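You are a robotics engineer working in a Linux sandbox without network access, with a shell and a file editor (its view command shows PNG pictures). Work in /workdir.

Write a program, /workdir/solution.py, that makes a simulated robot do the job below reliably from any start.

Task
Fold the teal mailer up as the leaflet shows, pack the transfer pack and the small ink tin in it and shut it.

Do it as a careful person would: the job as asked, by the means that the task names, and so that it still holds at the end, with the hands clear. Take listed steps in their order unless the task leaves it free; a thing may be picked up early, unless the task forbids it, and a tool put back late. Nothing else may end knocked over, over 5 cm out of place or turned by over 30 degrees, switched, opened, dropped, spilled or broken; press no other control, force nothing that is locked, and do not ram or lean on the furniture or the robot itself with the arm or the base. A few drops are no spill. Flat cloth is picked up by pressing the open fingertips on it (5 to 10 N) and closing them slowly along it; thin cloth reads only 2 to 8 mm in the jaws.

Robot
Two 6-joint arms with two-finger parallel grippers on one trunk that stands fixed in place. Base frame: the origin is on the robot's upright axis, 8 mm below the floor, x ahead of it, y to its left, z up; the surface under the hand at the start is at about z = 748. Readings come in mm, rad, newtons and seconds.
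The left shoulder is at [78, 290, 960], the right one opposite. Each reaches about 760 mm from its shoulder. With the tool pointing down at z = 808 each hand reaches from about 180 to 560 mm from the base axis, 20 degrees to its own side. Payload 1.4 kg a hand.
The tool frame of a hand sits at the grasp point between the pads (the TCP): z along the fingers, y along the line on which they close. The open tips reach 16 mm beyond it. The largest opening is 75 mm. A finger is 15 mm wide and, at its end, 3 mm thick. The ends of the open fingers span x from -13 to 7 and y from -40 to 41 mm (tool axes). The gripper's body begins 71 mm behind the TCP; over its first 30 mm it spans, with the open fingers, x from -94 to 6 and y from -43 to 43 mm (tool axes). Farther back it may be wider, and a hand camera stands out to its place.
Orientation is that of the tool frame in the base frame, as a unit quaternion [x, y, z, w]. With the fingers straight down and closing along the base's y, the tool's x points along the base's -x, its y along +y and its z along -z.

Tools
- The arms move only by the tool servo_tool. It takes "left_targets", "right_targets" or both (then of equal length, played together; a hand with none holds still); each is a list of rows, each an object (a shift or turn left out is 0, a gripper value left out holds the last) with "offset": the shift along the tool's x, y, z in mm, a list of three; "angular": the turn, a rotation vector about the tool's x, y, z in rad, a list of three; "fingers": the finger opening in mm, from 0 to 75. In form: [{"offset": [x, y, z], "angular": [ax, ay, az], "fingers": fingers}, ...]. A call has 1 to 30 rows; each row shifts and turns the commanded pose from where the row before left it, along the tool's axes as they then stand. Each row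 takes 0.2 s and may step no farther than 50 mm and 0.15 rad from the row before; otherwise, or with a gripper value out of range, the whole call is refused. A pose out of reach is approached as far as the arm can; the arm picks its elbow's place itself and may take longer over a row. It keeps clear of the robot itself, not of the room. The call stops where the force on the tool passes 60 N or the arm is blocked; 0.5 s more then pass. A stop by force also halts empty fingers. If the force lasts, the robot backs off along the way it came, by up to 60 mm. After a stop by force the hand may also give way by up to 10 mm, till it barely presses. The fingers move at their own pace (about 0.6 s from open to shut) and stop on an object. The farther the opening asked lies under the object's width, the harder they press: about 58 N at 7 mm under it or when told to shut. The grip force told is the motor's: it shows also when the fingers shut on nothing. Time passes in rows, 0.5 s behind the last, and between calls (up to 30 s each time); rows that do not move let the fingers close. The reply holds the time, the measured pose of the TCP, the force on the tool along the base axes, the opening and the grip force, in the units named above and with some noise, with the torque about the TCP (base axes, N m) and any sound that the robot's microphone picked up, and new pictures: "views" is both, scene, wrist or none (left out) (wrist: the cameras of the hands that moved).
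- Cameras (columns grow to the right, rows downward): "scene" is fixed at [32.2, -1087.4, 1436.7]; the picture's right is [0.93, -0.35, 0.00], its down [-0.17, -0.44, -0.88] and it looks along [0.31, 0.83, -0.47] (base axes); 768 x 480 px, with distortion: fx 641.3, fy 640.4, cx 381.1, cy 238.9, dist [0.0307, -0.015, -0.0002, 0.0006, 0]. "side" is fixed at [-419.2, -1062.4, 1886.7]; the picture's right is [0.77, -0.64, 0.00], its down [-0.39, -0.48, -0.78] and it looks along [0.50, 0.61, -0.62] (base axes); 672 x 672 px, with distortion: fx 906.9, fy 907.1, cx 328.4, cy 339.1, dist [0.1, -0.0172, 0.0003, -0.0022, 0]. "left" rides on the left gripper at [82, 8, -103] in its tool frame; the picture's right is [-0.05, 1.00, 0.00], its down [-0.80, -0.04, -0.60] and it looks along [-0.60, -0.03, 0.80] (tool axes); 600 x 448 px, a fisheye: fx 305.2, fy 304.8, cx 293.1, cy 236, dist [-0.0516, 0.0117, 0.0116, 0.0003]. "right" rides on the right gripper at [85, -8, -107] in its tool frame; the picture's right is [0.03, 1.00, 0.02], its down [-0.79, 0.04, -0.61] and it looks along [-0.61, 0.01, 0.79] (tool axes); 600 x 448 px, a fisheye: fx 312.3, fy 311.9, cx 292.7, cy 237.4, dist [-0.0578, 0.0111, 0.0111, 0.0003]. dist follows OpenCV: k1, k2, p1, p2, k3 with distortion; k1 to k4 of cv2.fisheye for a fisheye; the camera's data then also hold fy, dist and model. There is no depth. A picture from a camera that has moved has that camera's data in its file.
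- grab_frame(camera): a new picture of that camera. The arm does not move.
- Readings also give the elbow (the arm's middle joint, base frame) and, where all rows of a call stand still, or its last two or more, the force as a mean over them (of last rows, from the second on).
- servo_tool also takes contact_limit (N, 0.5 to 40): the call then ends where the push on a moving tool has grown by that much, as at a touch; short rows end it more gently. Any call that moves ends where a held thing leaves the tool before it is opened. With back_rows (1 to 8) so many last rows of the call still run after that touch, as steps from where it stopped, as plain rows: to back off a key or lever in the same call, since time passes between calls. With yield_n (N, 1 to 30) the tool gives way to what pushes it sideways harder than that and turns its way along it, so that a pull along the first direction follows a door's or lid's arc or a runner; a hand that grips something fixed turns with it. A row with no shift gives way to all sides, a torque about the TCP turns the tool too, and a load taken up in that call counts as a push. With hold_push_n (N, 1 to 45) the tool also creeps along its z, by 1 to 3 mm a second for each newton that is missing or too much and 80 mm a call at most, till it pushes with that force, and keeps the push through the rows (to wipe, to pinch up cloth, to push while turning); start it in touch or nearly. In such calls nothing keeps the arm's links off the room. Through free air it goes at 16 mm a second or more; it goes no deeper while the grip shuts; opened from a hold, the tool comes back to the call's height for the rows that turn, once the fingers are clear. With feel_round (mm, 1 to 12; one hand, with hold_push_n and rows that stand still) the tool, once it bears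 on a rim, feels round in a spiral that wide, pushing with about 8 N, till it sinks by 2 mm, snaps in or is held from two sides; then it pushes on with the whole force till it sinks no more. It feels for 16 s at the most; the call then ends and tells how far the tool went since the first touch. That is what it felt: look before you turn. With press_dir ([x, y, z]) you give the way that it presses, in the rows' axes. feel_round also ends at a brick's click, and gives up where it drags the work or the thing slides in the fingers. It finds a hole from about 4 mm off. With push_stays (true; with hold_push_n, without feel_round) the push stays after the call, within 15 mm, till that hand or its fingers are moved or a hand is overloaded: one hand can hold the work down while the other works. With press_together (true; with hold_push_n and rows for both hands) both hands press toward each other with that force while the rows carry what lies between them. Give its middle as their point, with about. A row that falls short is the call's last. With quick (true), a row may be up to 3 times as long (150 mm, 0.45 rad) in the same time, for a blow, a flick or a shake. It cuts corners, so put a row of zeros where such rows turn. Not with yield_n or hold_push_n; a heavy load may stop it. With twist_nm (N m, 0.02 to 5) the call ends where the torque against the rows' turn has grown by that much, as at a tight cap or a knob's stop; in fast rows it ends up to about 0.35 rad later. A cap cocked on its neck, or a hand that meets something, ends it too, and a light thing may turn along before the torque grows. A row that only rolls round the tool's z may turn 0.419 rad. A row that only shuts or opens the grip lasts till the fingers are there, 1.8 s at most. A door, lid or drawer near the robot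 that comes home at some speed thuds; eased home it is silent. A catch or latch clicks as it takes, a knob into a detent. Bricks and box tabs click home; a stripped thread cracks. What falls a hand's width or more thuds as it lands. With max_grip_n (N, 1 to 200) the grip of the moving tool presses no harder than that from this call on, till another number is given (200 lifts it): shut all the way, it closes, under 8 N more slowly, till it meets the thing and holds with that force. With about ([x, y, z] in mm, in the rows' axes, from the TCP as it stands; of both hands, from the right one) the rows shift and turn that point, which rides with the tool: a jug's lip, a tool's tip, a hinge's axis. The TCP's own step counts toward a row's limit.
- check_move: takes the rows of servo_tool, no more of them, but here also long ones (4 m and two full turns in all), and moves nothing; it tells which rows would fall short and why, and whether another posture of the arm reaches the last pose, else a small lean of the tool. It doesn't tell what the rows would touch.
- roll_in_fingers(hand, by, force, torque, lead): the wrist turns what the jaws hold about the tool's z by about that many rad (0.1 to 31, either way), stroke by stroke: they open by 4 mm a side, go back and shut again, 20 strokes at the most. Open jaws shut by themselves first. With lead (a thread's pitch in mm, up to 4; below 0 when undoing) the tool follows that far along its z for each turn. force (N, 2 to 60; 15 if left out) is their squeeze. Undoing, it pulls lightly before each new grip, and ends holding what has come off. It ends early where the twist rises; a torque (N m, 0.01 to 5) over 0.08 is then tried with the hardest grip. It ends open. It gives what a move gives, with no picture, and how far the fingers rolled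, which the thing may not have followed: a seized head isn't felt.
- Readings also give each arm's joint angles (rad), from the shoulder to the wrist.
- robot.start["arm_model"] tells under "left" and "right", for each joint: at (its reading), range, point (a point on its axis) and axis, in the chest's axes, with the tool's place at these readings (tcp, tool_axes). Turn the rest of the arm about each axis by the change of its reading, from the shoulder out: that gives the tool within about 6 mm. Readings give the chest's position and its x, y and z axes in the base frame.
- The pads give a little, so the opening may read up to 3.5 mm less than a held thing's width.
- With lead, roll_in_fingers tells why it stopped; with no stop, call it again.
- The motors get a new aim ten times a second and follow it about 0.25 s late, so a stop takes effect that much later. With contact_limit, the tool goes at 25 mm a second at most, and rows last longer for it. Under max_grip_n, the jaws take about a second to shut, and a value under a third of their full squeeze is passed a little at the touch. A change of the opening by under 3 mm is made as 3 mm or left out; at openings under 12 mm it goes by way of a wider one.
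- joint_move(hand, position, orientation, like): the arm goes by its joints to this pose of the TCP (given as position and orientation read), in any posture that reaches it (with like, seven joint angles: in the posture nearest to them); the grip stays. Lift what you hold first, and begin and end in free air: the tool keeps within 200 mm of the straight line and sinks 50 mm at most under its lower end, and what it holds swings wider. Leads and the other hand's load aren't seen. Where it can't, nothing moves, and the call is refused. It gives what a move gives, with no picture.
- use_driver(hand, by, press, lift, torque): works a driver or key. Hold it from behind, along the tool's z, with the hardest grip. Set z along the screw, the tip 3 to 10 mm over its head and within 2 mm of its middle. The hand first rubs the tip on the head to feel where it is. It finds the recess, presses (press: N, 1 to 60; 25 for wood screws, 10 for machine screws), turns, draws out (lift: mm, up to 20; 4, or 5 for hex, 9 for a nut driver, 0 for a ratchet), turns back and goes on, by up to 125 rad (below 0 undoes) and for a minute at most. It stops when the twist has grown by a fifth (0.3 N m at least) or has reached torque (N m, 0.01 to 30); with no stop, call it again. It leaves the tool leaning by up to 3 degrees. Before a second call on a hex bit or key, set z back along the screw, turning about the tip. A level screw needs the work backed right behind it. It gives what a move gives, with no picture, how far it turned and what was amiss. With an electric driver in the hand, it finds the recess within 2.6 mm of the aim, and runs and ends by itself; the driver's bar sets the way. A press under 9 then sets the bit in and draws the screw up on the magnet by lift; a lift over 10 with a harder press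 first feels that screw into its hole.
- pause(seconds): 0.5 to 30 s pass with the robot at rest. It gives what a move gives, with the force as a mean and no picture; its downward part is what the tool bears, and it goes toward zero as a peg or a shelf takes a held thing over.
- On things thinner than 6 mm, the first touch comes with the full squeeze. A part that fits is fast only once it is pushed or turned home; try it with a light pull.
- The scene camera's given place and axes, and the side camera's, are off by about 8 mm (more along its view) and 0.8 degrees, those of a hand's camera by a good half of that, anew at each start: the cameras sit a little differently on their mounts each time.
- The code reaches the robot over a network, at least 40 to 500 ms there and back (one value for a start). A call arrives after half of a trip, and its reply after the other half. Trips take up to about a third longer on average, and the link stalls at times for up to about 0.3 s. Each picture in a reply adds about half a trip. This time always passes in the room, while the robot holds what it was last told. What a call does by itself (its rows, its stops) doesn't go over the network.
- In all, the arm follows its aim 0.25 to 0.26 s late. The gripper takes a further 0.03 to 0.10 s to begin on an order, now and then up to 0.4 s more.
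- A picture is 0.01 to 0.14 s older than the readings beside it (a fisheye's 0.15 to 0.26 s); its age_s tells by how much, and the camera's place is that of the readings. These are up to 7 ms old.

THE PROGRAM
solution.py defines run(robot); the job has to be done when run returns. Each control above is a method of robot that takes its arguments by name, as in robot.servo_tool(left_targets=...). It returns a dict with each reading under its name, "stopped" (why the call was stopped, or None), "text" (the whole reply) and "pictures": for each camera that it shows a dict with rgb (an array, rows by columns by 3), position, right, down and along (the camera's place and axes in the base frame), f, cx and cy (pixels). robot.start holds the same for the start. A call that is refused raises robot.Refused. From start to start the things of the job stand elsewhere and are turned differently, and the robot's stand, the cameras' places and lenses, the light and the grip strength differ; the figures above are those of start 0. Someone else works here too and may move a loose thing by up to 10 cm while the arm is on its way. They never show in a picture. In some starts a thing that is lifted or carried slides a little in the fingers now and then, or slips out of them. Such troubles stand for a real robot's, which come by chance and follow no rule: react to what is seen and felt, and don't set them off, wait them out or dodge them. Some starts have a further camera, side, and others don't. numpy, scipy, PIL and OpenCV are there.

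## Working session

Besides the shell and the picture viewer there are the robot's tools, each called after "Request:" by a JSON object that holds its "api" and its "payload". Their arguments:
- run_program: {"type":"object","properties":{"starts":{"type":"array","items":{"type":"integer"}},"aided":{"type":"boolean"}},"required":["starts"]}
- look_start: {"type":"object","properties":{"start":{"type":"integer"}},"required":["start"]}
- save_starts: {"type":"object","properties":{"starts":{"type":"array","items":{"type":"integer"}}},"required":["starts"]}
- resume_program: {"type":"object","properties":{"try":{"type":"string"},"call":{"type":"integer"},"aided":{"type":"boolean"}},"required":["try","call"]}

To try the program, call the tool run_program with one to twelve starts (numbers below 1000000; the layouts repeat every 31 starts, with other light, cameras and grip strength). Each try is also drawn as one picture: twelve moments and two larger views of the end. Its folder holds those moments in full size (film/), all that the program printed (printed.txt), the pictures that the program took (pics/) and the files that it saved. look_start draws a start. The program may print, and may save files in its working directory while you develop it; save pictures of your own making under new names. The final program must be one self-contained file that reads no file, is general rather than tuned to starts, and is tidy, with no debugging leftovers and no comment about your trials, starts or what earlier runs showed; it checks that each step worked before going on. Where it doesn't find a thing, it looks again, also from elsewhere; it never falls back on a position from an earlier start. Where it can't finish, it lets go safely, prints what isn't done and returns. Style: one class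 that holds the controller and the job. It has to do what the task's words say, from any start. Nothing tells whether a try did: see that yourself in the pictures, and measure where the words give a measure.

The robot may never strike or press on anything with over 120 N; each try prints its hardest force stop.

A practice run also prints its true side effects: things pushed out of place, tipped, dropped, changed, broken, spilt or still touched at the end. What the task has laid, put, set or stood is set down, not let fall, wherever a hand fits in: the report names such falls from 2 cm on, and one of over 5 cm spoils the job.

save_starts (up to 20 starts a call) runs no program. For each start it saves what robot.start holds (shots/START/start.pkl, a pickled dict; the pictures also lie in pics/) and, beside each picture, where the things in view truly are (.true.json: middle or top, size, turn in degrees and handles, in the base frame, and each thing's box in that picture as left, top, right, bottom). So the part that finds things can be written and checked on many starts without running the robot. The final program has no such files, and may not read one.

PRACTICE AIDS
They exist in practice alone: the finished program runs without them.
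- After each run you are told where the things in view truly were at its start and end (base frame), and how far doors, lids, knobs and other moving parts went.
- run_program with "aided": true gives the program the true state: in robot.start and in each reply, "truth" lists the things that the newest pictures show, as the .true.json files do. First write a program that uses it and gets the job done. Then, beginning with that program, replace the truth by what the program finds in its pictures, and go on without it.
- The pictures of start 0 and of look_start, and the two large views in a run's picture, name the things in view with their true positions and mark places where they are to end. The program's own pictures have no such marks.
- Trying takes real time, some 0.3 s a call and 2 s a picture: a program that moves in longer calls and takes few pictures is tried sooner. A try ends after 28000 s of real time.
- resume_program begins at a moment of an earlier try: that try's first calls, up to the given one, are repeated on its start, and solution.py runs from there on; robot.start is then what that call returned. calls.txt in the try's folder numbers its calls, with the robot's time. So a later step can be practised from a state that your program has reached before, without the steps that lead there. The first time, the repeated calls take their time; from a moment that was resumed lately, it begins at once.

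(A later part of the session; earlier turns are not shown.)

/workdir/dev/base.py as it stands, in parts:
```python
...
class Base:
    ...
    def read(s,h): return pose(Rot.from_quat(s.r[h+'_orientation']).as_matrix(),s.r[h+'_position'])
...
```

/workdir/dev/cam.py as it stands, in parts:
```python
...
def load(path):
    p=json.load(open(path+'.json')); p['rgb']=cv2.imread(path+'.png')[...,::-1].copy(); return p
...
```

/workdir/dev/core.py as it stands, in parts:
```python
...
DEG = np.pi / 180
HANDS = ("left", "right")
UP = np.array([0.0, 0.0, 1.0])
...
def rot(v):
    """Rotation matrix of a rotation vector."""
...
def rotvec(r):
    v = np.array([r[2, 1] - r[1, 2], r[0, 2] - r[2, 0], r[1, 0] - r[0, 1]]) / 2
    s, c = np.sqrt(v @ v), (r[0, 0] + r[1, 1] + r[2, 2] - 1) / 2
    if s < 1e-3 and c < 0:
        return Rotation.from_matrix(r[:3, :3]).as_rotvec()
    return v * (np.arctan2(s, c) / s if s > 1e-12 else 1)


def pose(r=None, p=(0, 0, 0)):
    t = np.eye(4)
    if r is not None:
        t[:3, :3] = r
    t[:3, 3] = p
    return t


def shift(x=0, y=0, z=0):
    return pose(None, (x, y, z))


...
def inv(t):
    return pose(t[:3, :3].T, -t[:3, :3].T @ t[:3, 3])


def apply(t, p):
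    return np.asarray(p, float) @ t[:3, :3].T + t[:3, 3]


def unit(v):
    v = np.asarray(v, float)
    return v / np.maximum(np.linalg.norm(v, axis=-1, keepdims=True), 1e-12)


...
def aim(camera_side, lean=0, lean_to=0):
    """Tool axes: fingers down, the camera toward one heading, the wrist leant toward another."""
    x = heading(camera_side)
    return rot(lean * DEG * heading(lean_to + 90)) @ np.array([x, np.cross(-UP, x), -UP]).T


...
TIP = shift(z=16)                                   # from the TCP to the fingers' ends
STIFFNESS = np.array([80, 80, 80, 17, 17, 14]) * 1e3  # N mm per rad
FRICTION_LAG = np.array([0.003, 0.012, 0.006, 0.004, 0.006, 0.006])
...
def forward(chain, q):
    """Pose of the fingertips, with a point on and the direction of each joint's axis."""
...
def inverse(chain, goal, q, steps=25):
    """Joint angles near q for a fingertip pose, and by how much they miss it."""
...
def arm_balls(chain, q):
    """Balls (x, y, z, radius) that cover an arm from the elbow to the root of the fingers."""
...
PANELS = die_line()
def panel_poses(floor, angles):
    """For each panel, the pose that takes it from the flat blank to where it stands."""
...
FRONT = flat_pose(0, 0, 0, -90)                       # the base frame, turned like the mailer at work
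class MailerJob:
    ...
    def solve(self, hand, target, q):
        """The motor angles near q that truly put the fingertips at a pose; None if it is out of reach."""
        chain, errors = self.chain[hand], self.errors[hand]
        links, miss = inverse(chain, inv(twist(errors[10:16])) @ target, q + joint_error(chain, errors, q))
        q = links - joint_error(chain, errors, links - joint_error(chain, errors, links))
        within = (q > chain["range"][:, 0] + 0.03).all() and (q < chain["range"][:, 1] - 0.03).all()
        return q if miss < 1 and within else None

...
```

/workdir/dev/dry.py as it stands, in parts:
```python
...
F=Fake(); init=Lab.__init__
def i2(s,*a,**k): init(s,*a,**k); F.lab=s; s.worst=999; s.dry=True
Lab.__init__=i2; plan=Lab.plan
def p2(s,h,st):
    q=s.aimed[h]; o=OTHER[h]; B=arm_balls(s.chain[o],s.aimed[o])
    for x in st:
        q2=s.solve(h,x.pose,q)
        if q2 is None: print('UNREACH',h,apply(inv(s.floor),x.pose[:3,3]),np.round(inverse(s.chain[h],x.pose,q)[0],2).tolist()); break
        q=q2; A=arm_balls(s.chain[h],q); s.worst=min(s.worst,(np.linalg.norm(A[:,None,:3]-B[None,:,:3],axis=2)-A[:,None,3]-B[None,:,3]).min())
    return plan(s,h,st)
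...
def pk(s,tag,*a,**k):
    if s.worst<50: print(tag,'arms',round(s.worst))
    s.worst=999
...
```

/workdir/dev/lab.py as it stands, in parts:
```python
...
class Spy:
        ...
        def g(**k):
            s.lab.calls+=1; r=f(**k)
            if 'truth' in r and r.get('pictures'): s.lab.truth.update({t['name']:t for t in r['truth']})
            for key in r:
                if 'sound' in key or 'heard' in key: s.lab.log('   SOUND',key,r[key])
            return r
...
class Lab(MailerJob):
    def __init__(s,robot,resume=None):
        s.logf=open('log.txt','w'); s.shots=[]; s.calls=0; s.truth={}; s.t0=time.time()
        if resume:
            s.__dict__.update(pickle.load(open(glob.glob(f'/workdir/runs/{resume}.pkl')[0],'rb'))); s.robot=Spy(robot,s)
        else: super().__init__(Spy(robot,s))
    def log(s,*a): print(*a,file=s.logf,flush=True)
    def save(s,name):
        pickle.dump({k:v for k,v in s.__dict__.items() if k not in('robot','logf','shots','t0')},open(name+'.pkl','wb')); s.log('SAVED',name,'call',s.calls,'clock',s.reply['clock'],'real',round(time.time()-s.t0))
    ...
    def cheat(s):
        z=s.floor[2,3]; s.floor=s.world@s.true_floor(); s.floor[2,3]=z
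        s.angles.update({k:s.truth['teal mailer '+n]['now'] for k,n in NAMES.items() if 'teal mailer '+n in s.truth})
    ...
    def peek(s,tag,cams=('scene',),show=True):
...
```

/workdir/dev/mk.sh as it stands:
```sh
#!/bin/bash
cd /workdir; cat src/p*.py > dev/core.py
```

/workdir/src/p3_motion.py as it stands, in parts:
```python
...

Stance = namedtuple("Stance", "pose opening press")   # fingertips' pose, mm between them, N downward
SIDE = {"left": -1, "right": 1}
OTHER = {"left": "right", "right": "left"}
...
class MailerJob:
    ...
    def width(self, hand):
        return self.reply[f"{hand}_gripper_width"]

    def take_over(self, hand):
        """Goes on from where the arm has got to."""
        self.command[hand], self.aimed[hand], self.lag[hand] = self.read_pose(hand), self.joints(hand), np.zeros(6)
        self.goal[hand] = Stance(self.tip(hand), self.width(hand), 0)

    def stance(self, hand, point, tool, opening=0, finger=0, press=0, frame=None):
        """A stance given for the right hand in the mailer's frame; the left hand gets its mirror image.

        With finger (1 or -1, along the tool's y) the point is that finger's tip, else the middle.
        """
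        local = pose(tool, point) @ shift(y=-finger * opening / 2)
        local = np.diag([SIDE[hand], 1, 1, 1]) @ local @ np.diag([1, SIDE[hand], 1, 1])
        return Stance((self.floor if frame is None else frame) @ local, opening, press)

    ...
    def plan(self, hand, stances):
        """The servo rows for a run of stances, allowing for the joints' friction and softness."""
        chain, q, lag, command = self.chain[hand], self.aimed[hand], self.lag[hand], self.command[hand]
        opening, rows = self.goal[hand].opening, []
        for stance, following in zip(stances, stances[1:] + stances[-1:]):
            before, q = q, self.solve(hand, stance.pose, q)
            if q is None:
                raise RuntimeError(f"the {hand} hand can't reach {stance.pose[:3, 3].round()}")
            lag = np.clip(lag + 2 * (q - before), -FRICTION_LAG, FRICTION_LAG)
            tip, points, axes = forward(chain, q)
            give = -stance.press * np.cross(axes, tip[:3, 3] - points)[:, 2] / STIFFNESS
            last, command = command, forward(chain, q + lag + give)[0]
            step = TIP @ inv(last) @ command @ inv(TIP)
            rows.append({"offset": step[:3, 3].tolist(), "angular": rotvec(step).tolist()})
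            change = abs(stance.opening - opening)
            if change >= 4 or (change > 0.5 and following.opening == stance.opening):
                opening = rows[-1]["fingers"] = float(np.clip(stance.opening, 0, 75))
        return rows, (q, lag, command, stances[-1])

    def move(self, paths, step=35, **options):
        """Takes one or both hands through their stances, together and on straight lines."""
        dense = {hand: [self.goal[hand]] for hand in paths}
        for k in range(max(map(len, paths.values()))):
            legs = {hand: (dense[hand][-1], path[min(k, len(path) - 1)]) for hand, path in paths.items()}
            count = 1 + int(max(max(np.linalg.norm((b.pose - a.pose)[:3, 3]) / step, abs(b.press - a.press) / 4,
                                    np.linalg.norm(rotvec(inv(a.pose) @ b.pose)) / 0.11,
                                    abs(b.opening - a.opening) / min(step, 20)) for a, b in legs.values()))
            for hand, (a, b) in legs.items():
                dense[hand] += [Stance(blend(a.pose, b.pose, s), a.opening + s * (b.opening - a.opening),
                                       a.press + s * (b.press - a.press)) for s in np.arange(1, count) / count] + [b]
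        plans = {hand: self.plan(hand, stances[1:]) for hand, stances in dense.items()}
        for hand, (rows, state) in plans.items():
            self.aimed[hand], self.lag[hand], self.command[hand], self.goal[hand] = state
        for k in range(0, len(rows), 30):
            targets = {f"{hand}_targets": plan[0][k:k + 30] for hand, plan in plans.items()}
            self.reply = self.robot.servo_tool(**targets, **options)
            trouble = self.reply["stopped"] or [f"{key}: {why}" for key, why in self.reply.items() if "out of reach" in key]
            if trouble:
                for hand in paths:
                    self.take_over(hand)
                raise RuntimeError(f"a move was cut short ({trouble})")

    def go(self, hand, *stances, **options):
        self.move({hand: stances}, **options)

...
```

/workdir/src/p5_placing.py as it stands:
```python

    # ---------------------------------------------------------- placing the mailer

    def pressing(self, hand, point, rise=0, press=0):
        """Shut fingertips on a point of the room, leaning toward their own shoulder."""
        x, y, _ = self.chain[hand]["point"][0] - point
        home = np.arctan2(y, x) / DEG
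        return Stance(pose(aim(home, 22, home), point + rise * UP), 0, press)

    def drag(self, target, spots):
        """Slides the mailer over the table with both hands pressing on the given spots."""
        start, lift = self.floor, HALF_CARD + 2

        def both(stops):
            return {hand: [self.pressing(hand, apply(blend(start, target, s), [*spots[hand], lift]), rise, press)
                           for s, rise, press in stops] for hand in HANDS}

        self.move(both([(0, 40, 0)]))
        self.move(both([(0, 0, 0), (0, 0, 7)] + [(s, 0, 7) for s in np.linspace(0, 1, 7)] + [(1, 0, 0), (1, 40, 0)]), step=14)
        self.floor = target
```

View /workdir/v/m.png

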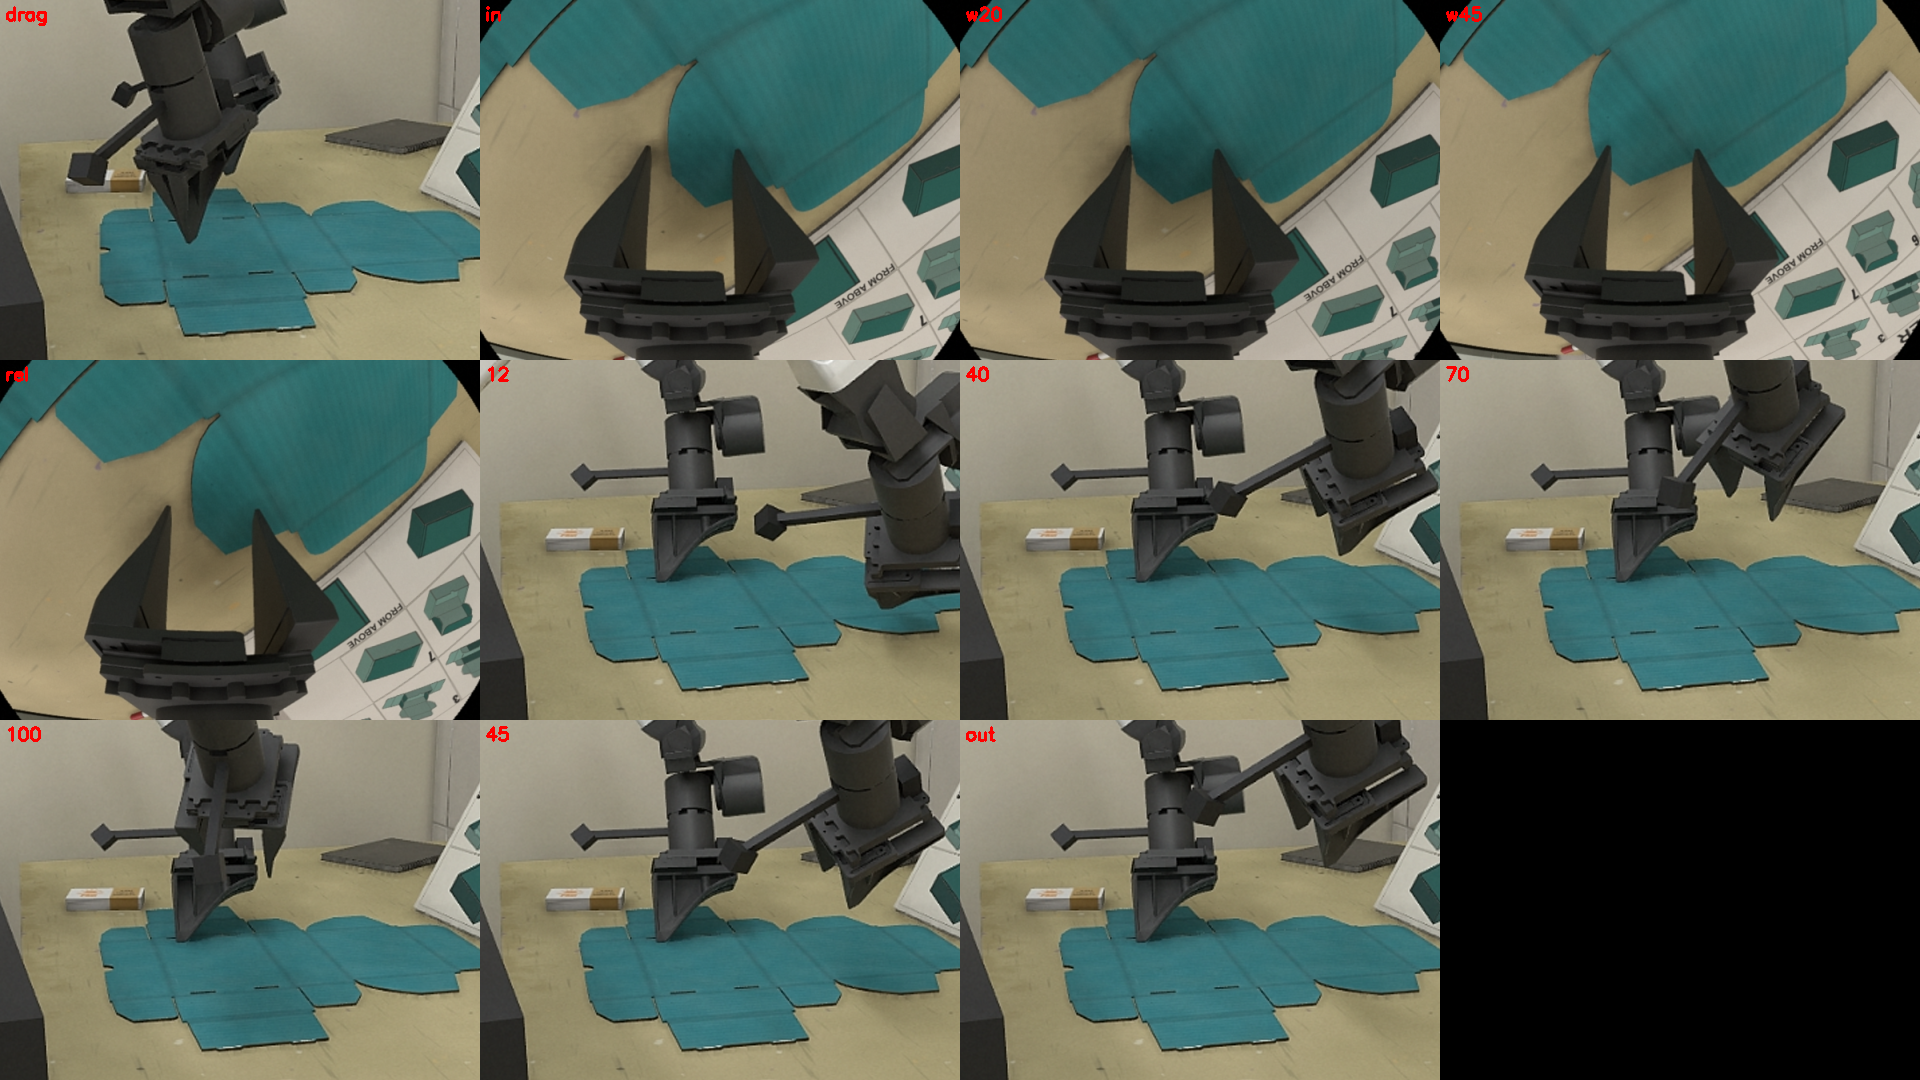

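```bash
cd /workdir; python3 - <<'E'
p='src/p3_motion.py'; s=open(p).read()
s=s.replace('''"pose opening press")   # fingertips' pose, mm between them, N downward''','''"pose opening push")    # the fingertips' pose, the gap between them, their force''')
s=s.replace("Stance(self.tip(hand), self.width(hand), 0)","Stance(self.tip(hand), self.width(hand), np.zeros(3))")
s=s.replace("finger=0, press=0, frame=None","finger=0, push=(0, 0, 0), frame=None")
s=s.replace('''        local = pose(tool, point) @ shift(y=-finger * opening / 2)
        local = np.diag([SIDE[hand], 1, 1, 1]) @ local @ np.diag([1, SIDE[hand], 1, 1])
        return Stance((self.floor if frame is None else frame) @ local, opening, press)''','''        mirror = (self.floor if frame is None else frame) @ np.diag([SIDE[hand], 1, 1, 1])
        local = pose(tool, point) @ shift(y=-finger * opening / 2)
        return Stance(mirror @ local @ np.diag([1, SIDE[hand], 1, 1]), opening, mirror[:3, :3] @ push)''')
s=s.replace('''            lag = np.clip(lag + 2 * (q - before), -FRICTION_LAG, FRICTION_LAG)
            tip, points, axes = forward(chain, q)
            give = -stance.press * np.cross(axes, tip[:3, 3] - points)[:, 2] / STIFFNESS
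            last, command = command, forward(chain, q + lag + give)[0]''','''            tip, points, axes = forward(chain, q)
            give = np.cross(axes, tip[:3, 3] - points) / STIFFNESS[:, None]
            lag = np.clip(lag + 2 * (q - before) + 0.5 * give @ (stance.push - push), -FRICTION_LAG, FRICTION_LAG)
            last, command, push = command, forward(chain, q + lag + give @ stance.push)[0], stance.push''')
s=s.replace("opening, rows = self.goal[hand].opening, []","(_, opening, push), rows = self.goal[hand], []")
s=s.replace("abs(b.press - a.press) / 4,","np.linalg.norm(b.push - a.push) / 3,").replace("a.press + s * (b.press - a.press)","a.push + s * (b.push - a.push)")
open(p,'w').write(s)
p='src/p5_placing.py'; s=open(p).read()
s=s.replace("point + rise * UP), 0, press)","point + rise * UP), 0, -press * UP)")
open(p,'w').write(s)
p='dev/lab.py'; s=open(p).read()
s=s.replace("s.robot=Spy(robot,s)\n","s.robot=Spy(robot,s)\n            s.goal={h:g._replace(push=g.push*np.ones(3)) for h,g in s.goal.items()}\n")
s+='''def on(name,p,**a):
    A=dict.fromkeys(PANELS,0.); A.update({k.replace('_',' '):v for k,v in a.items()}); return apply(panel_poses(np.eye(4),A)[name],p)
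'''
open(p,'w').write(s)
E
cat > solution.py <<'E'
import sys; sys.path.insert(0,'/workdir/dev')
from lab import *
def run(robot):
    s=Lab(robot,'012*/cal'); S=s.stance
    for W,y,R,X,lo,lc,f in[('right',-87,57,157,10,0,6),('right',87,57,157,10,25,6),('right',0,131,234,10,25,6),('left',-87,57,157,25,0,6),('left',87,57,157,25,25,6),('left',0,131,234,10,0,6)]:
        Hd=OTHER[W]; hold=lambda z,pr=0:S(Hd,(75,y*.9,z),aim(-70,22,-60),push=(0,0,-pr))
        t=rot([0,lo*DEG,0])@aim(-90,lc,-90); dz=6*np.sin(lc*DEG)+3*np.sin(lo*DEG)-1.5
        F=lambda d,z,fh=0,fv=0:S(W,(X+d,y,z+dz),t,50,-1,(-fh,0,-fv))
        s.move({Hd:[hold(40)],W:[F(4,40)]})
        s.move({Hd:[hold(3),hold(3,16)],W:[F(4,3),F(4,0,0,2.5)]},step=10); s.peek(f'{W} {y} down',(W,),0)
        s.go(W,F(0,0,f,1.5),F(0,0,f,1.5),step=2); s.peek('in',(W,))
        for z in(3,7,12,18): s.go(W,F(0,z,f,f*z/R),step=3); s.peek(f'z{z}',(W,),z==18)
        s.go(W,F(4,18)); s.move({Hd:[hold(3),hold(40)],W:[F(15,18),F(15,40)]}); s.peek('rel',(W,),0); s.cheat()
E
python3 dev/dry.py
```

```text
dry ok
```

Request:
{"api": "resume_program", "payload": {"try": "012_start8", "call": 65, "aided": true}}

```text
start 8: the program crashed; ended at 89 s after 2 calls; force stops 0; side effects: none; picture: runs/016_start8/film.png
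truly, at the start (base frame, mm): teal mailer middle [378.0, -43.0, 740.0], turned -82.0 degrees; transfer pack middle [332.0, 269.0, 748.0], turned -17.0 degrees; teal mailer inside top [382.0, -43.0, 742.0], turned -82.0 degrees; small ink tin middle [333.0, -390.0, 749.0], turned 147.0 degrees; teal mailer left wall top middle [356.0, 125.0, 740.0], turned to 0.0 degrees (shut 90.0, open 0.0); teal mailer left outer wall middle [361.0, 90.0, 740.0], turned to 0.0 degrees (shut 90.0, open 0.0); teal mailer left inner wall middle [352.0, 159.0, 740.0], turned to 0.0 degrees (shut 90.0, open 0.0); teal mailer left front ear middle [271.0, 71.0, 740.0], turned to -0.0 degrees (shut 90.0, open 0.0); teal mailer right front ear middle [304.0, -182.0, 740.0], turned to -0.0 degrees (shut 90.0, open 0.0); teal mailer left back ear middle [453.0, 95.0, 740.0], turned to 0.0 degrees (shut 90.0, open 0.0); teal mailer front wall middle [286.0, -56.0, 740.0], turned to 0.0 degrees (shut 90.0, open 0.0); teal mailer right outer wall middle [396.0, -177.0, 740.0], turned to 0.0 degrees (shut 90.0, open 0.0); teal mailer right wall top middle [401.0, -212.0, 740.0], turned to 0.0 degrees (shut 90.0, open 0.0); teal mailer right inner wall middle [405.0, -246.0, 740.0], turned to 0.0 degrees (shut 90.0, open 0.0); teal mailer back wall middle [471.0, -31.0, 740.0], turned to -0.0 degrees (shut 90.0, open 0.0); teal mailer right back ear middle [486.0, -158.0, 740.0], turned to 0.0 degrees (shut 90.0, open 0.0)
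truly, at the end (base frame, mm): teal mailer middle [378.0, -43.0, 740.0], turned -82.0 degrees; transfer pack middle [332.0, 269.0, 748.0], turned -17.0 degrees; teal mailer inside top [382.0, -43.0, 742.0], turned -82.0 degrees; small ink tin middle [333.0, -390.0, 749.0], turned 147.0 degrees; teal mailer right front ear middle [304.0, -182.0, 740.0], turned to -0.0 degrees (shut 90.0, open 0.0); teal mailer left front ear middle [271.0, 71.0, 740.0], turned to -0.0 degrees (shut 90.0, open 0.0); teal mailer front wall middle [286.0, -56.0, 740.0], turned to 0.0 degrees (shut 90.0, open 0.0); teal mailer right outer wall middle [396.0, -177.0, 740.0], turned to 0.0 degrees (shut 90.0, open 0.0); teal mailer right wall top middle [401.0, -212.0, 740.0], turned to 0.0 degrees (shut 90.0, open 0.0); teal mailer left outer wall middle [361.0, 90.0, 740.0], turned to 0.0 degrees (shut 90.0, open 0.0); teal mailer right inner wall middle [405.0, -246.0, 740.0], turned to 0.0 degrees (shut 90.0, open 0.0); teal mailer left wall top middle [356.0, 125.0, 740.0], turned to 0.0 degrees (shut 90.0, open 0.0); teal mailer left inner wall middle [352.0, 159.0, 740.0], turned to 0.0 degrees (shut 90.0, open 0.0); teal mailer right back ear middle [486.0, -158.0, 740.0], turned to 0.0 degrees (shut 90.0, open 0.0); teal mailer left back ear middle [453.0, 95.0, 740.0], turned to 0.0 degrees (shut 90.0, open 0.0); teal mailer back wall middle [471.0, -31.0, 740.0], turned to -0.0 degrees (shut 90.0, open 0.0)
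truly, parts that move: teal mailer left wall top turns from 90 (shut) to 0 (open) degrees: 0 at the start, 0 to 0 on the way, 0 at the end; teal mailer left outer wall turns from 90 (shut) to 0 (open) degrees: 0 at the start, 0 to 0 on the way, 0 at the end; teal mailer left inner wall turns from 90 (shut) to 0 (open) degrees: 0 at the start, 0 to 0 on the way, 0 at the end; teal mailer left front ear turns from 90 (shut) to 0 (open) degrees: -0 at the start, -0 to -0 on the way, -0 at the end; teal mailer right front ear turns from 90 (shut) to 0 (open) degrees: -0 at the start, -0 to -0 on the way, -0 at the end; teal mailer left back ear turns from 90 (shut) to 0 (open) degrees: 0 at the start, 0 to 0 on the way, 0 at the end; teal mailer front wall turns from 90 (shut) to 0 (open) degrees: 0 at the start, 0 to 0 on the way, 0 at the end; teal mailer right outer wall turns from 90 (shut) to 0 (open) degrees: 0 at the start, 0 to 0 on the way, 0 at the end
Traceback (most recent call last):
  File "solution.py", line 10, in run
    s.move({Hd:[hold(3),hold(3,16)],W:[F(4,3),F(4,0,0,2.5)]},step=10); s.peek(f'{W} {y} down',(W,),0)
    ~~~~~~^^^^^^^^^^^^^^^^^^^^^^^^^^^^^^^^^^^^^^^^^^^^^^^^^^^^^^^^^^^
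  File "/workdir/dev/core.py", line 542, in move
    raise RuntimeError(f"a move was cut short ({trouble})")
RuntimeError: a move was cut short (["left hand out of reach, approached as far as the arm can: row 1 (row 1: the arm would meet the robot's body; short by 13.0 mm and 0.017 rad)"])
```

```bash
cd /workdir; ./L | sed 's/ tilt0//; s/ w0//; s/ w50//'
```

```text
/workdir/runs/016_start8
    s.move({Hd:[hold(3),hold(3,16)],W:[F(4,3),F(4,0,0,2.5)]},step=10); s.peek(f'{W} {y} down',(W,),0)
    ~~~~~~^^^^^^^^^^^^^^^^^^^^^^^^^^^^^^^^^^^^^^^^^^^^^^^^^^^^^^^^^^^
  File "/workdir/dev/core.py", line 542, in move
    raise RuntimeError(f"a move was cut short ({trouble})")
RuntimeError: a move was cut short (["left hand out of reach, approached as far as the arm can: row 1 (row 1: the arm would meet the robot's body; short by 13.0 mm and 0.017 rad)"])
```

```bash
cd /workdir; cp solution.py dev/x_pry.py; python3 - <<'E'
s=open('solution.py').read()
s=s.replace("aim(-70,22,-60),push","aim(-80,18,-10),push")
s=s.replace("    for W,y,R","""    def rows(h,sts):
        c=s.command[h]; o=[]
        for g in sts:
            d=TIP@inv(c)@g@inv(TIP); c=g; o.append({'offset':d[:3,3].tolist(),'angular':rotvec(d).tolist()})
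        return o
    if not hasattr(s,'dry'):
        rng=np.random.default_rng(0); D=[]
        for i in range(110):
            P={}
            for h in (HANDS if i>=40 else ('right',)):
                while 1:
                    t=aim(rng.uniform(-130,10),rng.uniform(0,40),rng.uniform(-110,20)); y=rng.uniform(350,430); z=rng.uniform(745,900); x=rng.uniform(0,300)
                    G=[S(h,p,t,frame=FRONT).pose for p in ([(200,y,z),(-30,y,z)] if i>=40 else [(x,370,z),(x,170,z)])]
                    if all(s.solve(h,g,s.aimed[h]) is not None for g in G): break
                P[h]=G
            r=robot.check_move(**{h+'_targets':rows(h,G) for h,G in P.items()}); D.append((P,r))
        pickle.dump(D,open('coll.pkl','wb'))
    for W,y,R""").replace("('right',-87,57,157,10,0,6)","('right',-87,57,157,10,0,6)")
open('solution.py','w').write(s)
E
python3 dev/dry.py
```

```text
dry ok
```

Request:
{"api": "resume_program", "payload": {"try": "012_start8", "call": 65, "aided": true}}

```text
start 8: the program crashed; ended at 101 s after 112 calls; force stops 0; side effects: order box front is still touched; picture: runs/017_start8/film.png
truly, at the start (base frame, mm): teal mailer middle [378.0, -43.0, 740.0], turned -82.0 degrees; transfer pack middle [332.0, 269.0, 748.0], turned -17.0 degrees; teal mailer inside top [382.0, -43.0, 742.0], turned -82.0 degrees; small ink tin middle [333.0, -390.0, 749.0], turned 147.0 degrees; teal mailer left wall top middle [356.0, 125.0, 740.0], turned to 0.0 degrees (shut 90.0, open 0.0); teal mailer left outer wall middle [361.0, 90.0, 740.0], turned to 0.0 degrees (shut 90.0, open 0.0); teal mailer left inner wall middle [352.0, 159.0, 740.0], turned to 0.0 degrees (shut 90.0, open 0.0); teal mailer left front ear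 middle [271.0, 71.0, 740.0], turned to -0.0 degrees (shut 90.0, open 0.0); teal mailer right front ear middle [304.0, -182.0, 740.0], turned to -0.0 degrees (shut 90.0, open 0.0); teal mailer left back ear middle [453.0, 95.0, 740.0], turned to 0.0 degrees (shut 90.0, open 0.0); teal mailer front wall middle [286.0, -56.0, 740.0], turned to 0.0 degrees (shut 90.0, open 0.0); teal mailer right outer wall middle [396.0, -177.0, 740.0], turned to 0.0 degrees (shut 90.0, open 0.0); teal mailer right wall top middle [401.0, -212.0, 740.0], turned to 0.0 degrees (shut 90.0, open 0.0); teal mailer right inner wall middle [405.0, -246.0, 740.0], turned to 0.0 degrees (shut 90.0, open 0.0); teal mailer back wall middle [471.0, -31.0, 740.0], turned to -0.0 degrees (shut 90.0, open 0.0); teal mailer right back ear middle [486.0, -158.0, 740.0], turned to 0.0 degrees (shut 90.0, open 0.0)
truly, at the end (base frame, mm): teal mailer middle [378.0, -43.0, 741.0], turned -82.0 degrees; transfer pack middle [332.0, 269.0, 748.0], turned -17.0 degrees; teal mailer inside top [382.0, -43.0, 742.0], turned -82.0 degrees; small ink tin middle [333.0, -390.0, 749.0], turned 147.0 degrees; teal mailer right front ear middle [304.0, -182.0, 741.0], turned to -0.0 degrees (shut 90.0, open 0.0); teal mailer left front ear middle [271.0, 71.0, 740.0], turned to 0.0 degrees (shut 90.0, open 0.0); teal mailer front wall middle [286.0, -56.0, 740.0], turned to -0.0 degrees (shut 90.0, open 0.0); teal mailer right outer wall middle [396.0, -177.0, 741.0], turned to -0.0 degrees (shut 90.0, open 0.0); teal mailer right wall top middle [401.0, -212.0, 741.0], turned to -0.0 degrees (shut 90.0, open 0.0); teal mailer left outer wall middle [361.0, 90.0, 741.0], turned to 0.0 degrees (shut 90.0, open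 0.0); teal mailer right inner wall middle [405.0, -246.0, 741.0], turned to -0.0 degrees (shut 90.0, open 0.0); teal mailer left wall top middle [356.0, 125.0, 741.0], turned to -0.0 degrees (shut 90.0, open 0.0); teal mailer left inner wall middle [352.0, 159.0, 741.0], turned to -0.0 degrees (shut 90.0, open 0.0); teal mailer left back ear middle [453.0, 95.0, 741.0], turned to 0.0 degrees (shut 90.0, open 0.0); teal mailer right back ear middle [486.0, -158.0, 741.0], turned to 0.0 degrees (shut 90.0, open 0.0); teal mailer back wall middle [471.0, -31.0, 741.0], turned to -0.0 degrees (shut 90.0, open 0.0)
truly, parts that move: teal mailer left wall top turns from 90 (shut) to 0 (open) degrees: 0 at the start, 0 to 0 on the way, -0 at the end; teal mailer left outer wall turns from 90 (shut) to 0 (open) degrees: 0 at the start, 0 to 0 on the way, 0 at the end; teal mailer left inner wall turns from 90 (shut) to 0 (open) degrees: 0 at the start, 0 to 0 on the way, -0 at the end; teal mailer left front ear turns from 90 (shut) to 0 (open) degrees: -0 at the start, -0 to -0 on the way, 0 at the end; teal mailer right front ear turns from 90 (shut) to 0 (open) degrees: -0 at the start, -0 to -0 on the way, -0 at the end; teal mailer left back ear turns from 90 (shut) to 0 (open) degrees: 0 at the start, 0 to 0 on the way, 0 at the end; teal mailer front wall turns from 90 (shut) to 0 (open) degrees: 0 at the start, 0 to 0 on the way, -0 at the end; teal mailer right outer wall turns from 90 (shut) to 0 (open) degrees: 0 at the start, 0 to 0 on the way, -0 at the end
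Traceback (most recent call last):
  File "solution.py", line 27, in run
    s.move({Hd:[hold(3),hold(3,16)],W:[F(4,3),F(4,0,0,2.5)]},step=10); s.peek(f'{W} {y} down',(W,),0)
    ~~~~~~^^^^^^^^^^^^^^^^^^^^^^^^^^^^^^^^^^^^^^^^^^^^^^^^^^^^^^^^^^^
  File "/workdir/dev/core.py", line 542, in move
    raise RuntimeError(f"a move was cut short ({trouble})")
RuntimeError: a move was cut short (["left hand out of reach, approached as far as the arm can: row 7 (row 7: the arm would meet the robot's body; short by 10.0 mm and 0.035 rad)"])
```

```bash
cd /workdir; ./L | sed 's/ tilt0//; s/ w0//; s/ w50//'; python3 -c "
import pickle
D=pickle.load(open('runs/017_start8/coll.pkl','rb'))
for i in(0,1,2,41,42,43): print({k:v for k,v in D[i][1].items() if k not in('text','pictures','truth')})"
```

```text
/workdir/runs/017_start8
    s.move({Hd:[hold(3),hold(3,16)],W:[F(4,3),F(4,0,0,2.5)]},step=10); s.peek(f'{W} {y} down',(W,),0)
    ~~~~~~^^^^^^^^^^^^^^^^^^^^^^^^^^^^^^^^^^^^^^^^^^^^^^^^^^^^^^^^^^^
  File "/workdir/dev/core.py", line 542, in move
    raise RuntimeError(f"a move was cut short ({trouble})")
RuntimeError: a move was cut short (["left hand out of reach, approached as far as the arm can: row 7 (row 7: the arm would meet the robot's body; short by 10.0 mm and 0.035 rad)"])
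{'stopped': None, 'right hand would fall short': "row 2 (row 2: the arm would meet the robot's body; short by 14.0 mm and 0.0 rad; no clear posture reaches the last pose from here; it does with the tool turned by [-0.017, 0.262, -0.017] rad about the base axes)"}
{'stopped': None, 'every row is in reach': ''}
{'stopped': None, 'every row is in reach': ''}
{'stopped': None, 'left hand would fall short': 'row 2 (row 2: the arm would meet the other arm; short by 101.0 mm and 0.0 rad; another posture of the arm reaches the last pose)', 'right hand would fall short': 'row 2 (row 2: the arm would meet the other arm; short by 82.0 mm and 0.0 rad; another posture of the arm reaches the last pose)'}
{'stopped': None, 'left hand would fall short': 'row 2 (row 2: the arm would meet the other arm; short by 71.0 mm and 0.0 rad; another posture of the arm reaches the last pose)', 'right hand would fall short': 'row 2 (row 2: the arm would meet the other arm; short by 70.0 mm and 0.0 rad; another posture of the arm reaches the last pose)'}
{'stopped': None, 'left hand would fall short': 'row 2 (row 2: the arm would meet the other arm; short by 125.0 mm and 0.0 rad; another posture of the arm reaches the last pose)', 'right hand would fall short': 'row 2 (row 2: the arm would meet the other arm; short by 114.0 mm and 0.0 rad; another posture of the arm reaches the last pose)'}
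```

```bash
cd /workdir; cat > dev/r4.py <<'E'
import pickle,re
from core import *
np.set_printoptions(suppress=True,linewidth=200,precision=0)
D=pickle.load(open('runs/017_start8/coll.pkl','rb')); st=pickle.load(open('runs/012_start8/cal.pkl','rb'))
out=[]
for P,r in D:
    B={};why=''
    for h,G in P.items():
        t=r.get(h+' hand would fall short','')
        m=re.search(r'row 2: the arm would meet the (\w+).*?short by ([\d.]+)',t)
        if m and 'row 1' not in t:
            why=m[1]; T=G[1].copy(); T[:3,3]+=float(m[2])*unit(G[0][:3,3]-G[1][:3,3]); B[h]=arm_balls(st['chain'][h],inverse(st['chain'][h],T,st['aimed'][h])[0]); B[h]=np.r_[B[h],[[*T[:3,3],5]]]
    if why=='robot' and len(P)==1: b=B['right']; k=(b[:,0]-b[:,3]+1000*(b[:,2]>990)).argmin(); print(k,b[k],end='; ')
    if why=='other' and len(B)==2:
        A,C=B.values(); d=np.linalg.norm(A[:,None,:3]-C[None,:,:3],axis=2)-A[:,None,3]-C[None,:,3]; out.append((round(d.min()),*map(int,np.unravel_index(d.argmin(),d.shape))))
print(); print(sorted(out))
E
python3 dev/r4.py
```

```text
9 [ 152. -243.  961.   24.]; 19 [  49. -188.  948.   24.]; 19 [ 128. -293.  966.   24.]; 19 [ 101. -169.  939.   24.]; 19 [ 117. -265.  885.   24.]; 19 [ 77. -35. 902.  24.]; 19 [  81. -226.  908.   24.]; 19 [ 118. -288.  902.   24.]; 19 [  87. -377.  891.   24.]; 13 [ 134. -192.  940.   24.]; 19 [ 174. -302.  850.   24.]; 9 [ 120. -260.  953.   24.]; 19 [  95. -129.  945.   24.]; 9 [ 133. -153.  926.   24.]; 19 [ 122. -291.  972.   24.]; 19 [ 117. -261.  867.   24.]; 19 [  99. -148.  893.   24.]; 13 [149. -61. 907.  24.]; 19 [ 174. -372.  852.   24.]; 16 [167. -40. 985.  35.]; 9 [ 132. -259.  970.   24.]; 19 [ 112. -290.  874.   24.]; 19 [169. -88. 859.  24.]; 19 [ 95.  -9. 954.  24.]; 19 [ 117. -338.  931.   24.]; 19 [ 121. -259.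  910.   24.]; 19 [ 116. -241.  981.   24.]; 19 [ 117. -157.  884.   24.]; 
[(-35, 12, 13), (-35, 14, 13), (-33, 19, 9), (-32, 12, 13), (-31, 19, 15), (-29, 13, 11), (-28, 10, 12), (-28, 12, 9), (-28, 19, 15), (-27, 8, 12), (-26, 8, 7), (-26, 11, 11), (-25, 12, 7), (-25, 12, 10), (-25, 13, 11), (-24, 13, 13), (-21, 12, 14), (-21, 13, 13), (-20, 13, 13), (-19, 12, 11), (-18, 20, 11), (-17, 7, 13), (-17, 8, 13), (-16, 7, 13), (-16, 12, 9), (-16, 12, 12), (-15, 12, 14), (-15, 14, 13), (-15, 19, 7), (-13, 8, 9), (-11, 12, 18), (-10, 12, 9), (-9, 13, 11), (-8, 8, 7), (-7, 7, 13), (-7, 10, 7), (-7, 13, 13), (-6, 10, 11), (-6, 13, 0), (-5, 12, 7), (-4, 12, 13), (-3, 0, 13), (-1, 13, 13), (0, 12, 12), (1, 10, 7), (3, 10, 13), (3, 12, 7), (4, 7, 7), (6, 7, 13), (6, 13, 11), (7, 12, 0), (7, 12, 9), (8, 8, 13), (9, 7, 11), (10, 7, 7), (11, 7, 9), (12, 0, 7), (12, 12, 7), (17, 7, 7), (24, 12, 7)]
```

```bash
cd /workdir; cp dev/x_pry.py solution.py; sed -i 's/(75,y\*.9,z),aim(-70,22,-60)/(75,max(y*.9,-65),z),aim(-80,18,-10 if y<50 else -60)/' solution.py; python3 - <<'E'
s=open('dev/dry.py').read()
s=s.replace("q=q2; A=arm_balls(s.chain[h],q);","""q=q2; t,pp,ax=forward(s.chain[h],q); A=arm_balls(s.chain[h],q+np.cross(ax,t[:3,3]-pp)@x.push/STIFFNESS)
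        if ((A[:,0]-A[:,3]<155)&(A[:,2]-A[:,3]<842)).any(): s.warn='SHELF'
        if (A[:,2]-A[:,3]<s.floor[2,3]+15).any(): s.warn='TABLE'
        pass;""").replace("    s.worst=999\nLab.peek","    if s.warn: print(tag,s.warn)\n    s.worst=999; s.warn=''\nLab.peek").replace("s.dry=True","s.dry=True; s.warn=''").replace("s.worst<50","s.worst<25")
open('dev/dry.py','w').write(s)
E
python3 dev/dry.py
```

```text
right -87 down SHELF
left -87 down SHELF
in SHELF
dry ok
```

```bash
cd /workdir; sed -i "s/max(y\*.9,-65)/max(y*.9,-45)/; s/('left',-87,57,157,25,0,6),//; s/'left',87,57,157,25,25/'left',87,57,157,25,12/" solution.py; python3 dev/dry.py
```

```text
dry ok
```

Request:
{"api": "resume_program", "payload": {"try": "012_start8", "call": 65, "aided": true}}

```text
start 8: the program ran to its end; ended at 158 s after 80 calls; force stops 0; side effects: none; picture: runs/018_start8/film.png
truly, at the start (base frame, mm): teal mailer middle [378.0, -43.0, 740.0], turned -82.0 degrees; transfer pack middle [332.0, 269.0, 748.0], turned -17.0 degrees; teal mailer inside top [382.0, -43.0, 742.0], turned -82.0 degrees; small ink tin middle [333.0, -390.0, 749.0], turned 147.0 degrees; teal mailer left wall top middle [356.0, 125.0, 740.0], turned to 0.0 degrees (shut 90.0, open 0.0); teal mailer left outer wall middle [361.0, 90.0, 740.0], turned to 0.0 degrees (shut 90.0, open 0.0); teal mailer left inner wall middle [352.0, 159.0, 740.0], turned to 0.0 degrees (shut 90.0, open 0.0); teal mailer left front ear middle [271.0, 71.0, 740.0], turned to -0.0 degrees (shut 90.0, open 0.0); teal mailer right front ear middle [304.0, -182.0, 740.0], turned to -0.0 degrees (shut 90.0, open 0.0); teal mailer left back ear middle [453.0, 95.0, 740.0], turned to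 0.0 degrees (shut 90.0, open 0.0); teal mailer front wall middle [286.0, -56.0, 740.0], turned to 0.0 degrees (shut 90.0, open 0.0); teal mailer right outer wall middle [396.0, -177.0, 740.0], turned to 0.0 degrees (shut 90.0, open 0.0); teal mailer right wall top middle [401.0, -212.0, 740.0], turned to 0.0 degrees (shut 90.0, open 0.0); teal mailer right inner wall middle [405.0, -246.0, 740.0], turned to 0.0 degrees (shut 90.0, open 0.0); teal mailer back wall middle [471.0, -31.0, 740.0], turned to -0.0 degrees (shut 90.0, open 0.0); teal mailer right back ear middle [486.0, -158.0, 740.0], turned to 0.0 degrees (shut 90.0, open 0.0)
truly, at the end (base frame, mm): teal mailer middle [379.0, -43.0, 740.0], turned -83.0 degrees; transfer pack middle [332.0, 269.0, 748.0], turned -17.0 degrees; teal mailer inside top [383.0, -43.0, 742.0], turned -83.0 degrees; small ink tin middle [333.0, -390.0, 749.0], turned 147.0 degrees; teal mailer left inner wall middle [352.0, 159.0, 742.0], turned to 1.0 degrees (shut 90.0, open 0.0); teal mailer right outer wall middle [396.0, -177.0, 741.0], turned to 0.0 degrees (shut 90.0, open 0.0); teal mailer left wall top middle [356.0, 125.0, 741.0], turned to 0.8 degrees (shut 90.0, open 0.0); teal mailer right wall top middle [401.0, -212.0, 741.0], turned to 0.8 degrees (shut 90.0, open 0.0); teal mailer left outer wall middle [361.0, 90.0, 740.0], turned to -0.0 degrees (shut 90.0, open 0.0); teal mailer right back ear middle [486.0, -158.0, 741.0], turned to 0.0 degrees (shut 90.0, open 0.0); teal mailer right front ear middle [304.0, -182.0, 741.0], turned to -0.0 degrees (shut 90.0, open 0.0); teal mailer back wall middle [471.0, -31.0, 740.0], turned to -0.0 degrees (shut 90.0, open 0.0); teal mailer front wall middle [287.0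, -56.0, 741.0], turned to 0.2 degrees (shut 90.0, open 0.0); teal mailer right inner wall middle [405.0, -246.0, 742.0], turned to 1.0 degrees (shut 90.0, open 0.0); teal mailer left back ear middle [453.0, 95.0, 741.0], turned to 0.0 degrees (shut 90.0, open 0.0); teal mailer left front ear middle [271.0, 71.0, 741.0], turned to -0.0 degrees (shut 90.0, open 0.0)
truly, parts that move: teal mailer left wall top turns from 90 (shut) to 0 (open) degrees: 0 at the start, 0 to 3 on the way, 0.8 at the end; teal mailer left outer wall turns from 90 (shut) to 0 (open) degrees: 0 at the start, 0 to 4.6 on the way, -0 at the end; teal mailer left inner wall turns from 90 (shut) to 0 (open) degrees: 0 at the start, 0 to 2.6 on the way, 1 at the end; teal mailer left front ear turns from 90 (shut) to 0 (open) degrees: -0 at the start, -0 to -0 on the way, -0 at the end; teal mailer right front ear turns from 90 (shut) to 0 (open) degrees: -0 at the start, -0 to 15.4 on the way, -0 at the end; teal mailer left back ear turns from 90 (shut) to 0 (open) degrees: 0 at the start, 0 to 8.8 on the way, 0 at the end; teal mailer front wall turns from 90 (shut) to 0 (open) degrees: 0 at the start, 0 to 0.2 on the way, 0.2 at the end; teal mailer right outer wall turns from 90 (shut) to 0 (open) degrees: 0 at the start, 0 to 4.1 on the way, 0 at the end
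```

```bash
cd /workdir; ./L | sed 's/ tilt0//; s/ w0//; s/ w50//'
```

```text
/workdir/runs/018_start8
right -87 down |  | box[0 0 1] yaw-0 l[ 79 -48   0] e[ 4 -3 -3] r[136 -88   3] e[ 0 -1 -1]
in |  | box[0 0 1] yaw-0 l[ 78 -48   0] e[ 3 -3 -3] r[130 -89   3] e[-2 -2 -1] w51
z3 | Rfe=2 | box[0 0 1] yaw-0 l[ 78 -48   0] e[ 3 -3 -3] r[130 -89   4] e[-2 -2 -2] w51
z7 | Rfe=7 | box[0 0 1] yaw-0 l[ 78 -48   0] e[ 3 -3 -3] r[130 -89  10] e[-3 -2  0] w51
z12 | Rfe=10 | box[0 0 1] yaw-0 l[ 78 -48   0] e[ 3 -3 -3] r[129 -89  13] e[-3 -2 -2] w51
z18 | Rfe=15 | box[0 0 1] yaw-0 l[ 78 -48   0] e[ 3 -3 -3] r[129 -89  19] e[-4 -2 -3]
rel |  | box[1 0 1] yaw-0 l[ 74 -45  41] e[-1  0  1] r[149 -86  42] e[ 2  1 -1]
right 87 down |  | box[0 0 1] yaw-0 l[77 75  0] e[ 2 -3 -3] r[138  83   5] e[ 1 -4 -1]
in |  | box[-1  0  1] yaw-0 l[77 75  0] e[ 2 -3 -3] r[129  82   6] e[-4 -5  0] w51
z3 |  | box[-1  0  1] yaw-0 l[77 75  0] e[ 2 -3 -3] r[128  83   6] e[-4 -4 -3] w51
z7 | Rbe=1 | box[-1  0  1] yaw-0 l[77 75  0] e[ 2 -3 -3] r[129  83   7] e[-4 -4 -6] w51
z12 | Rbe=7 | box[-1  0  1] yaw-0 l[77 75  0] e[ 2 -3 -3] r[128  83  13] e[-4 -4 -5] w51
z18 | Rbe=12 | box[-1  0  1] yaw-0 l[77 75  0] e[ 2 -3 -3] r[128  83  18] e[-4 -4 -6] w51
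rel |  | box[-1  1  1] yaw-0 l[76 79 40] e[1 0 0] r[148  87  44] e[ 1  0 -2]
right 0 down |  | box[0 0 0] yaw-0 l[77 -4  0] e[ 2 -4 -3] r[214  -2   5] e[ 0 -2 -1]
in |  | box[0 0 0] yaw-0 l[77 -4  0] e[ 2 -4 -3] r[211  -2   5] e[ 2 -2 -1] w51
z3 |  | box[0 0 0] yaw-0 l[77 -4  0] e[ 2 -4 -3] r[207  -2   7] e[-2 -2 -2] w51
z7 | Ro=2 | box[0 0 0] yaw-0 l[77 -4  0] e[ 2 -4 -3] r[207  -2  11] e[-3 -2 -2] w51
z12 | Ro=3 Rt=1 Ri=1 | box[ 0 -1  0] yaw-0 l[77 -4  0] e[ 2 -4 -3] r[207  -2  15] e[-2 -2 -3] w51
z18 | Ro=4 Rt=3 Ri=2 | box[ 0 -1  0] yaw-0 l[77 -4  0] e[ 2 -4 -3] r[206  -2  21] e[-3 -2 -3] w51
rel | Rt=1 Ri=1 | box[ 0 -1  1] yaw-0 l[74 -1 40] e[-1 -1  0] r[224   0  44] e[-1  0 -1]
left 87 down | Rt=1 Ri=1 | box[0 0 1] yaw-0 l[139  85  11] e[ 1 -2 -1] r[77 75  1] e[ 2 -3 -2]
in | Rt=1 Ri=1 | box[0 1 1] yaw-0 l[132  84  12] e[-2 -3  0] r[77 75  1] e[ 2 -3 -2]
z3 | Lbe=1 Rt=1 Ri=1 | box[0 1 1] yaw-0 l[132  85  13] e[-2 -2 -1] w51 r[77 75  1] e[ 2 -3 -2]
z7 | Lbe=4 Rt=1 Ri=1 | box[0 1 1] yaw-0 l[132  85  17] e[-3 -2 -2] w51 r[77 75  1] e[ 2 -3 -2]
z12 | Lbe=9 Rt=1 Ri=1 | box[0 1 1] yaw-0 l[131  85  22] e[-3 -2 -2] w51 r[77 75  1] e[ 2 -3 -2]
z18 | Rt=1 Ri=1 | box[0 1 1] yaw-0 l[119  81  30] e[-15  -6   0] r[77 75  1] e[ 2 -3 -2]
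rel | Rt=1 Ri=1 | box[0 1 1] yaw-0 l[149  87  50] e[ 0  0 -2] r[75 79 39] e[ 0  1 -1]
left 0 down | Rt=1 Ri=1 | box[0 0 0] yaw-0 l[214  -1   3] e[ 1 -1 -1] r[77 -3  0] e[ 2 -3 -3]
in | Rt=1 Ri=1 | box[0 0 0] yaw-1 l[206   1   4] e[-3  1  0] w51 r[77 -3  0] e[ 2 -3 -3]
z3 | Rt=1 Ri=1 | box[0 0 0] yaw-0 l[206   2   5] e[-3  2 -1] w51 r[77 -3  0] e[ 2 -3 -3]
z7 | Lo=2 Lt=1 Li=1 Rt=1 Ri=1 | box[0 0 0] yaw-1 l[206   2  11] e[-3  2  1] w51 r[77 -3  0] e[ 2 -3 -3]
z12 | Lo=3 Lt=2 Li=2 Rt=1 Ri=1 | box[0 0 0] yaw-1 l[206   1  16] e[-3  1  0] r[77 -3  0] e[ 2 -3 -3]
z18 | Lo=5 Lt=3 Li=3 Rt=1 Ri=1 | box[0 0 0] yaw-1 l[206   1  21] e[-4  1  0] r[77 -3  0] e[ 2 -3 -3]
rel | Lt=1 Li=1 Rt=1 Ri=1 | box[0 0 0] yaw-1 l[225   0  42] e[ 1  0 -1] r[75  1 41] e[0 1 1]
```

```bash
cd /workdir
cat > solution.py <<'E'
import sys; sys.path.insert(0,'/workdir/dev')
from lab import *
def run(robot):
    s=Lab(robot,'012*/cal'); S=s.stance; W,Hd='right','left'
    tl=lambda lo,lc:rot([0,lo*DEG,0])@aim(-90,lc,-90)
    hold=lambda z,pr=0:S(Hd,(60,112,z),aim(-100,25,-90),push=(0,0,-pr))
    t=tl(8,27); dz=6*np.sin(27*DEG)+.4-1.5
    def F(d,z,a=0,f=0,fv=0,op=50): return S(W,on('right wing',(146.5+d,190,0),right_wing=a)+(z+dz)*UP,t,op,-1,(-f*np.cos(a*DEG),-.3*f,-fv-f*np.sin(a*DEG)))
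    s.move({Hd:[hold(40)],W:[F(4,30)]})
    s.move({Hd:[hold(3),hold(3,16)],W:[F(4,3),F(4,0,0,0,2.5)]},step=10)
    s.go(W,F(0,0,0,6,1.5),F(0,0,0,6,1.5),step=2)
    s.go(W,F(0,0,10,6),F(0,0,20,5),F(-3,0,35,2),F(-6,0,50),F(-14,0,80),step=5); s.peek('wing',(W,))
    s.go(W,F(-20,0,80,op=6),F(-20,0,80,op=0),F(-20,0,80,op=0),step=10); s.peek('pinch',(W,))
    h2=lambda z,pr=0:S(Hd,(80,-20,z),aim(-90,35,0),push=(0,0,-pr))
    s.go(Hd,hold(3),hold(25),h2(25),h2(3),h2(3,16),step=20); s.peek('hold'); s.save('p')
    g=s.goal[W]; p0=apply(inv(s.floor),g.pose[:3,3])
    def G(b,l): return S(W,on('lid',p0,back=b,lid=l),rot([(b+l)*DEG,0,0])@t)
    for b,l in[(20,0),(40,0),(55,-15),(70,-30),(85,-45),(100,-55),(115,-70)]:
        s.go(W,G(b,l),step=10); s.peek(f'{b},{l}')
    g=s.goal[W]._replace(opening=40); s.go(W,g,g._replace(pose=g.pose@shift(z=-70))); s.peek('out'); s.save('a')
E
python3 dev/dry.py
```

```text
wing TABLE
hold TABLE
dry ok
```

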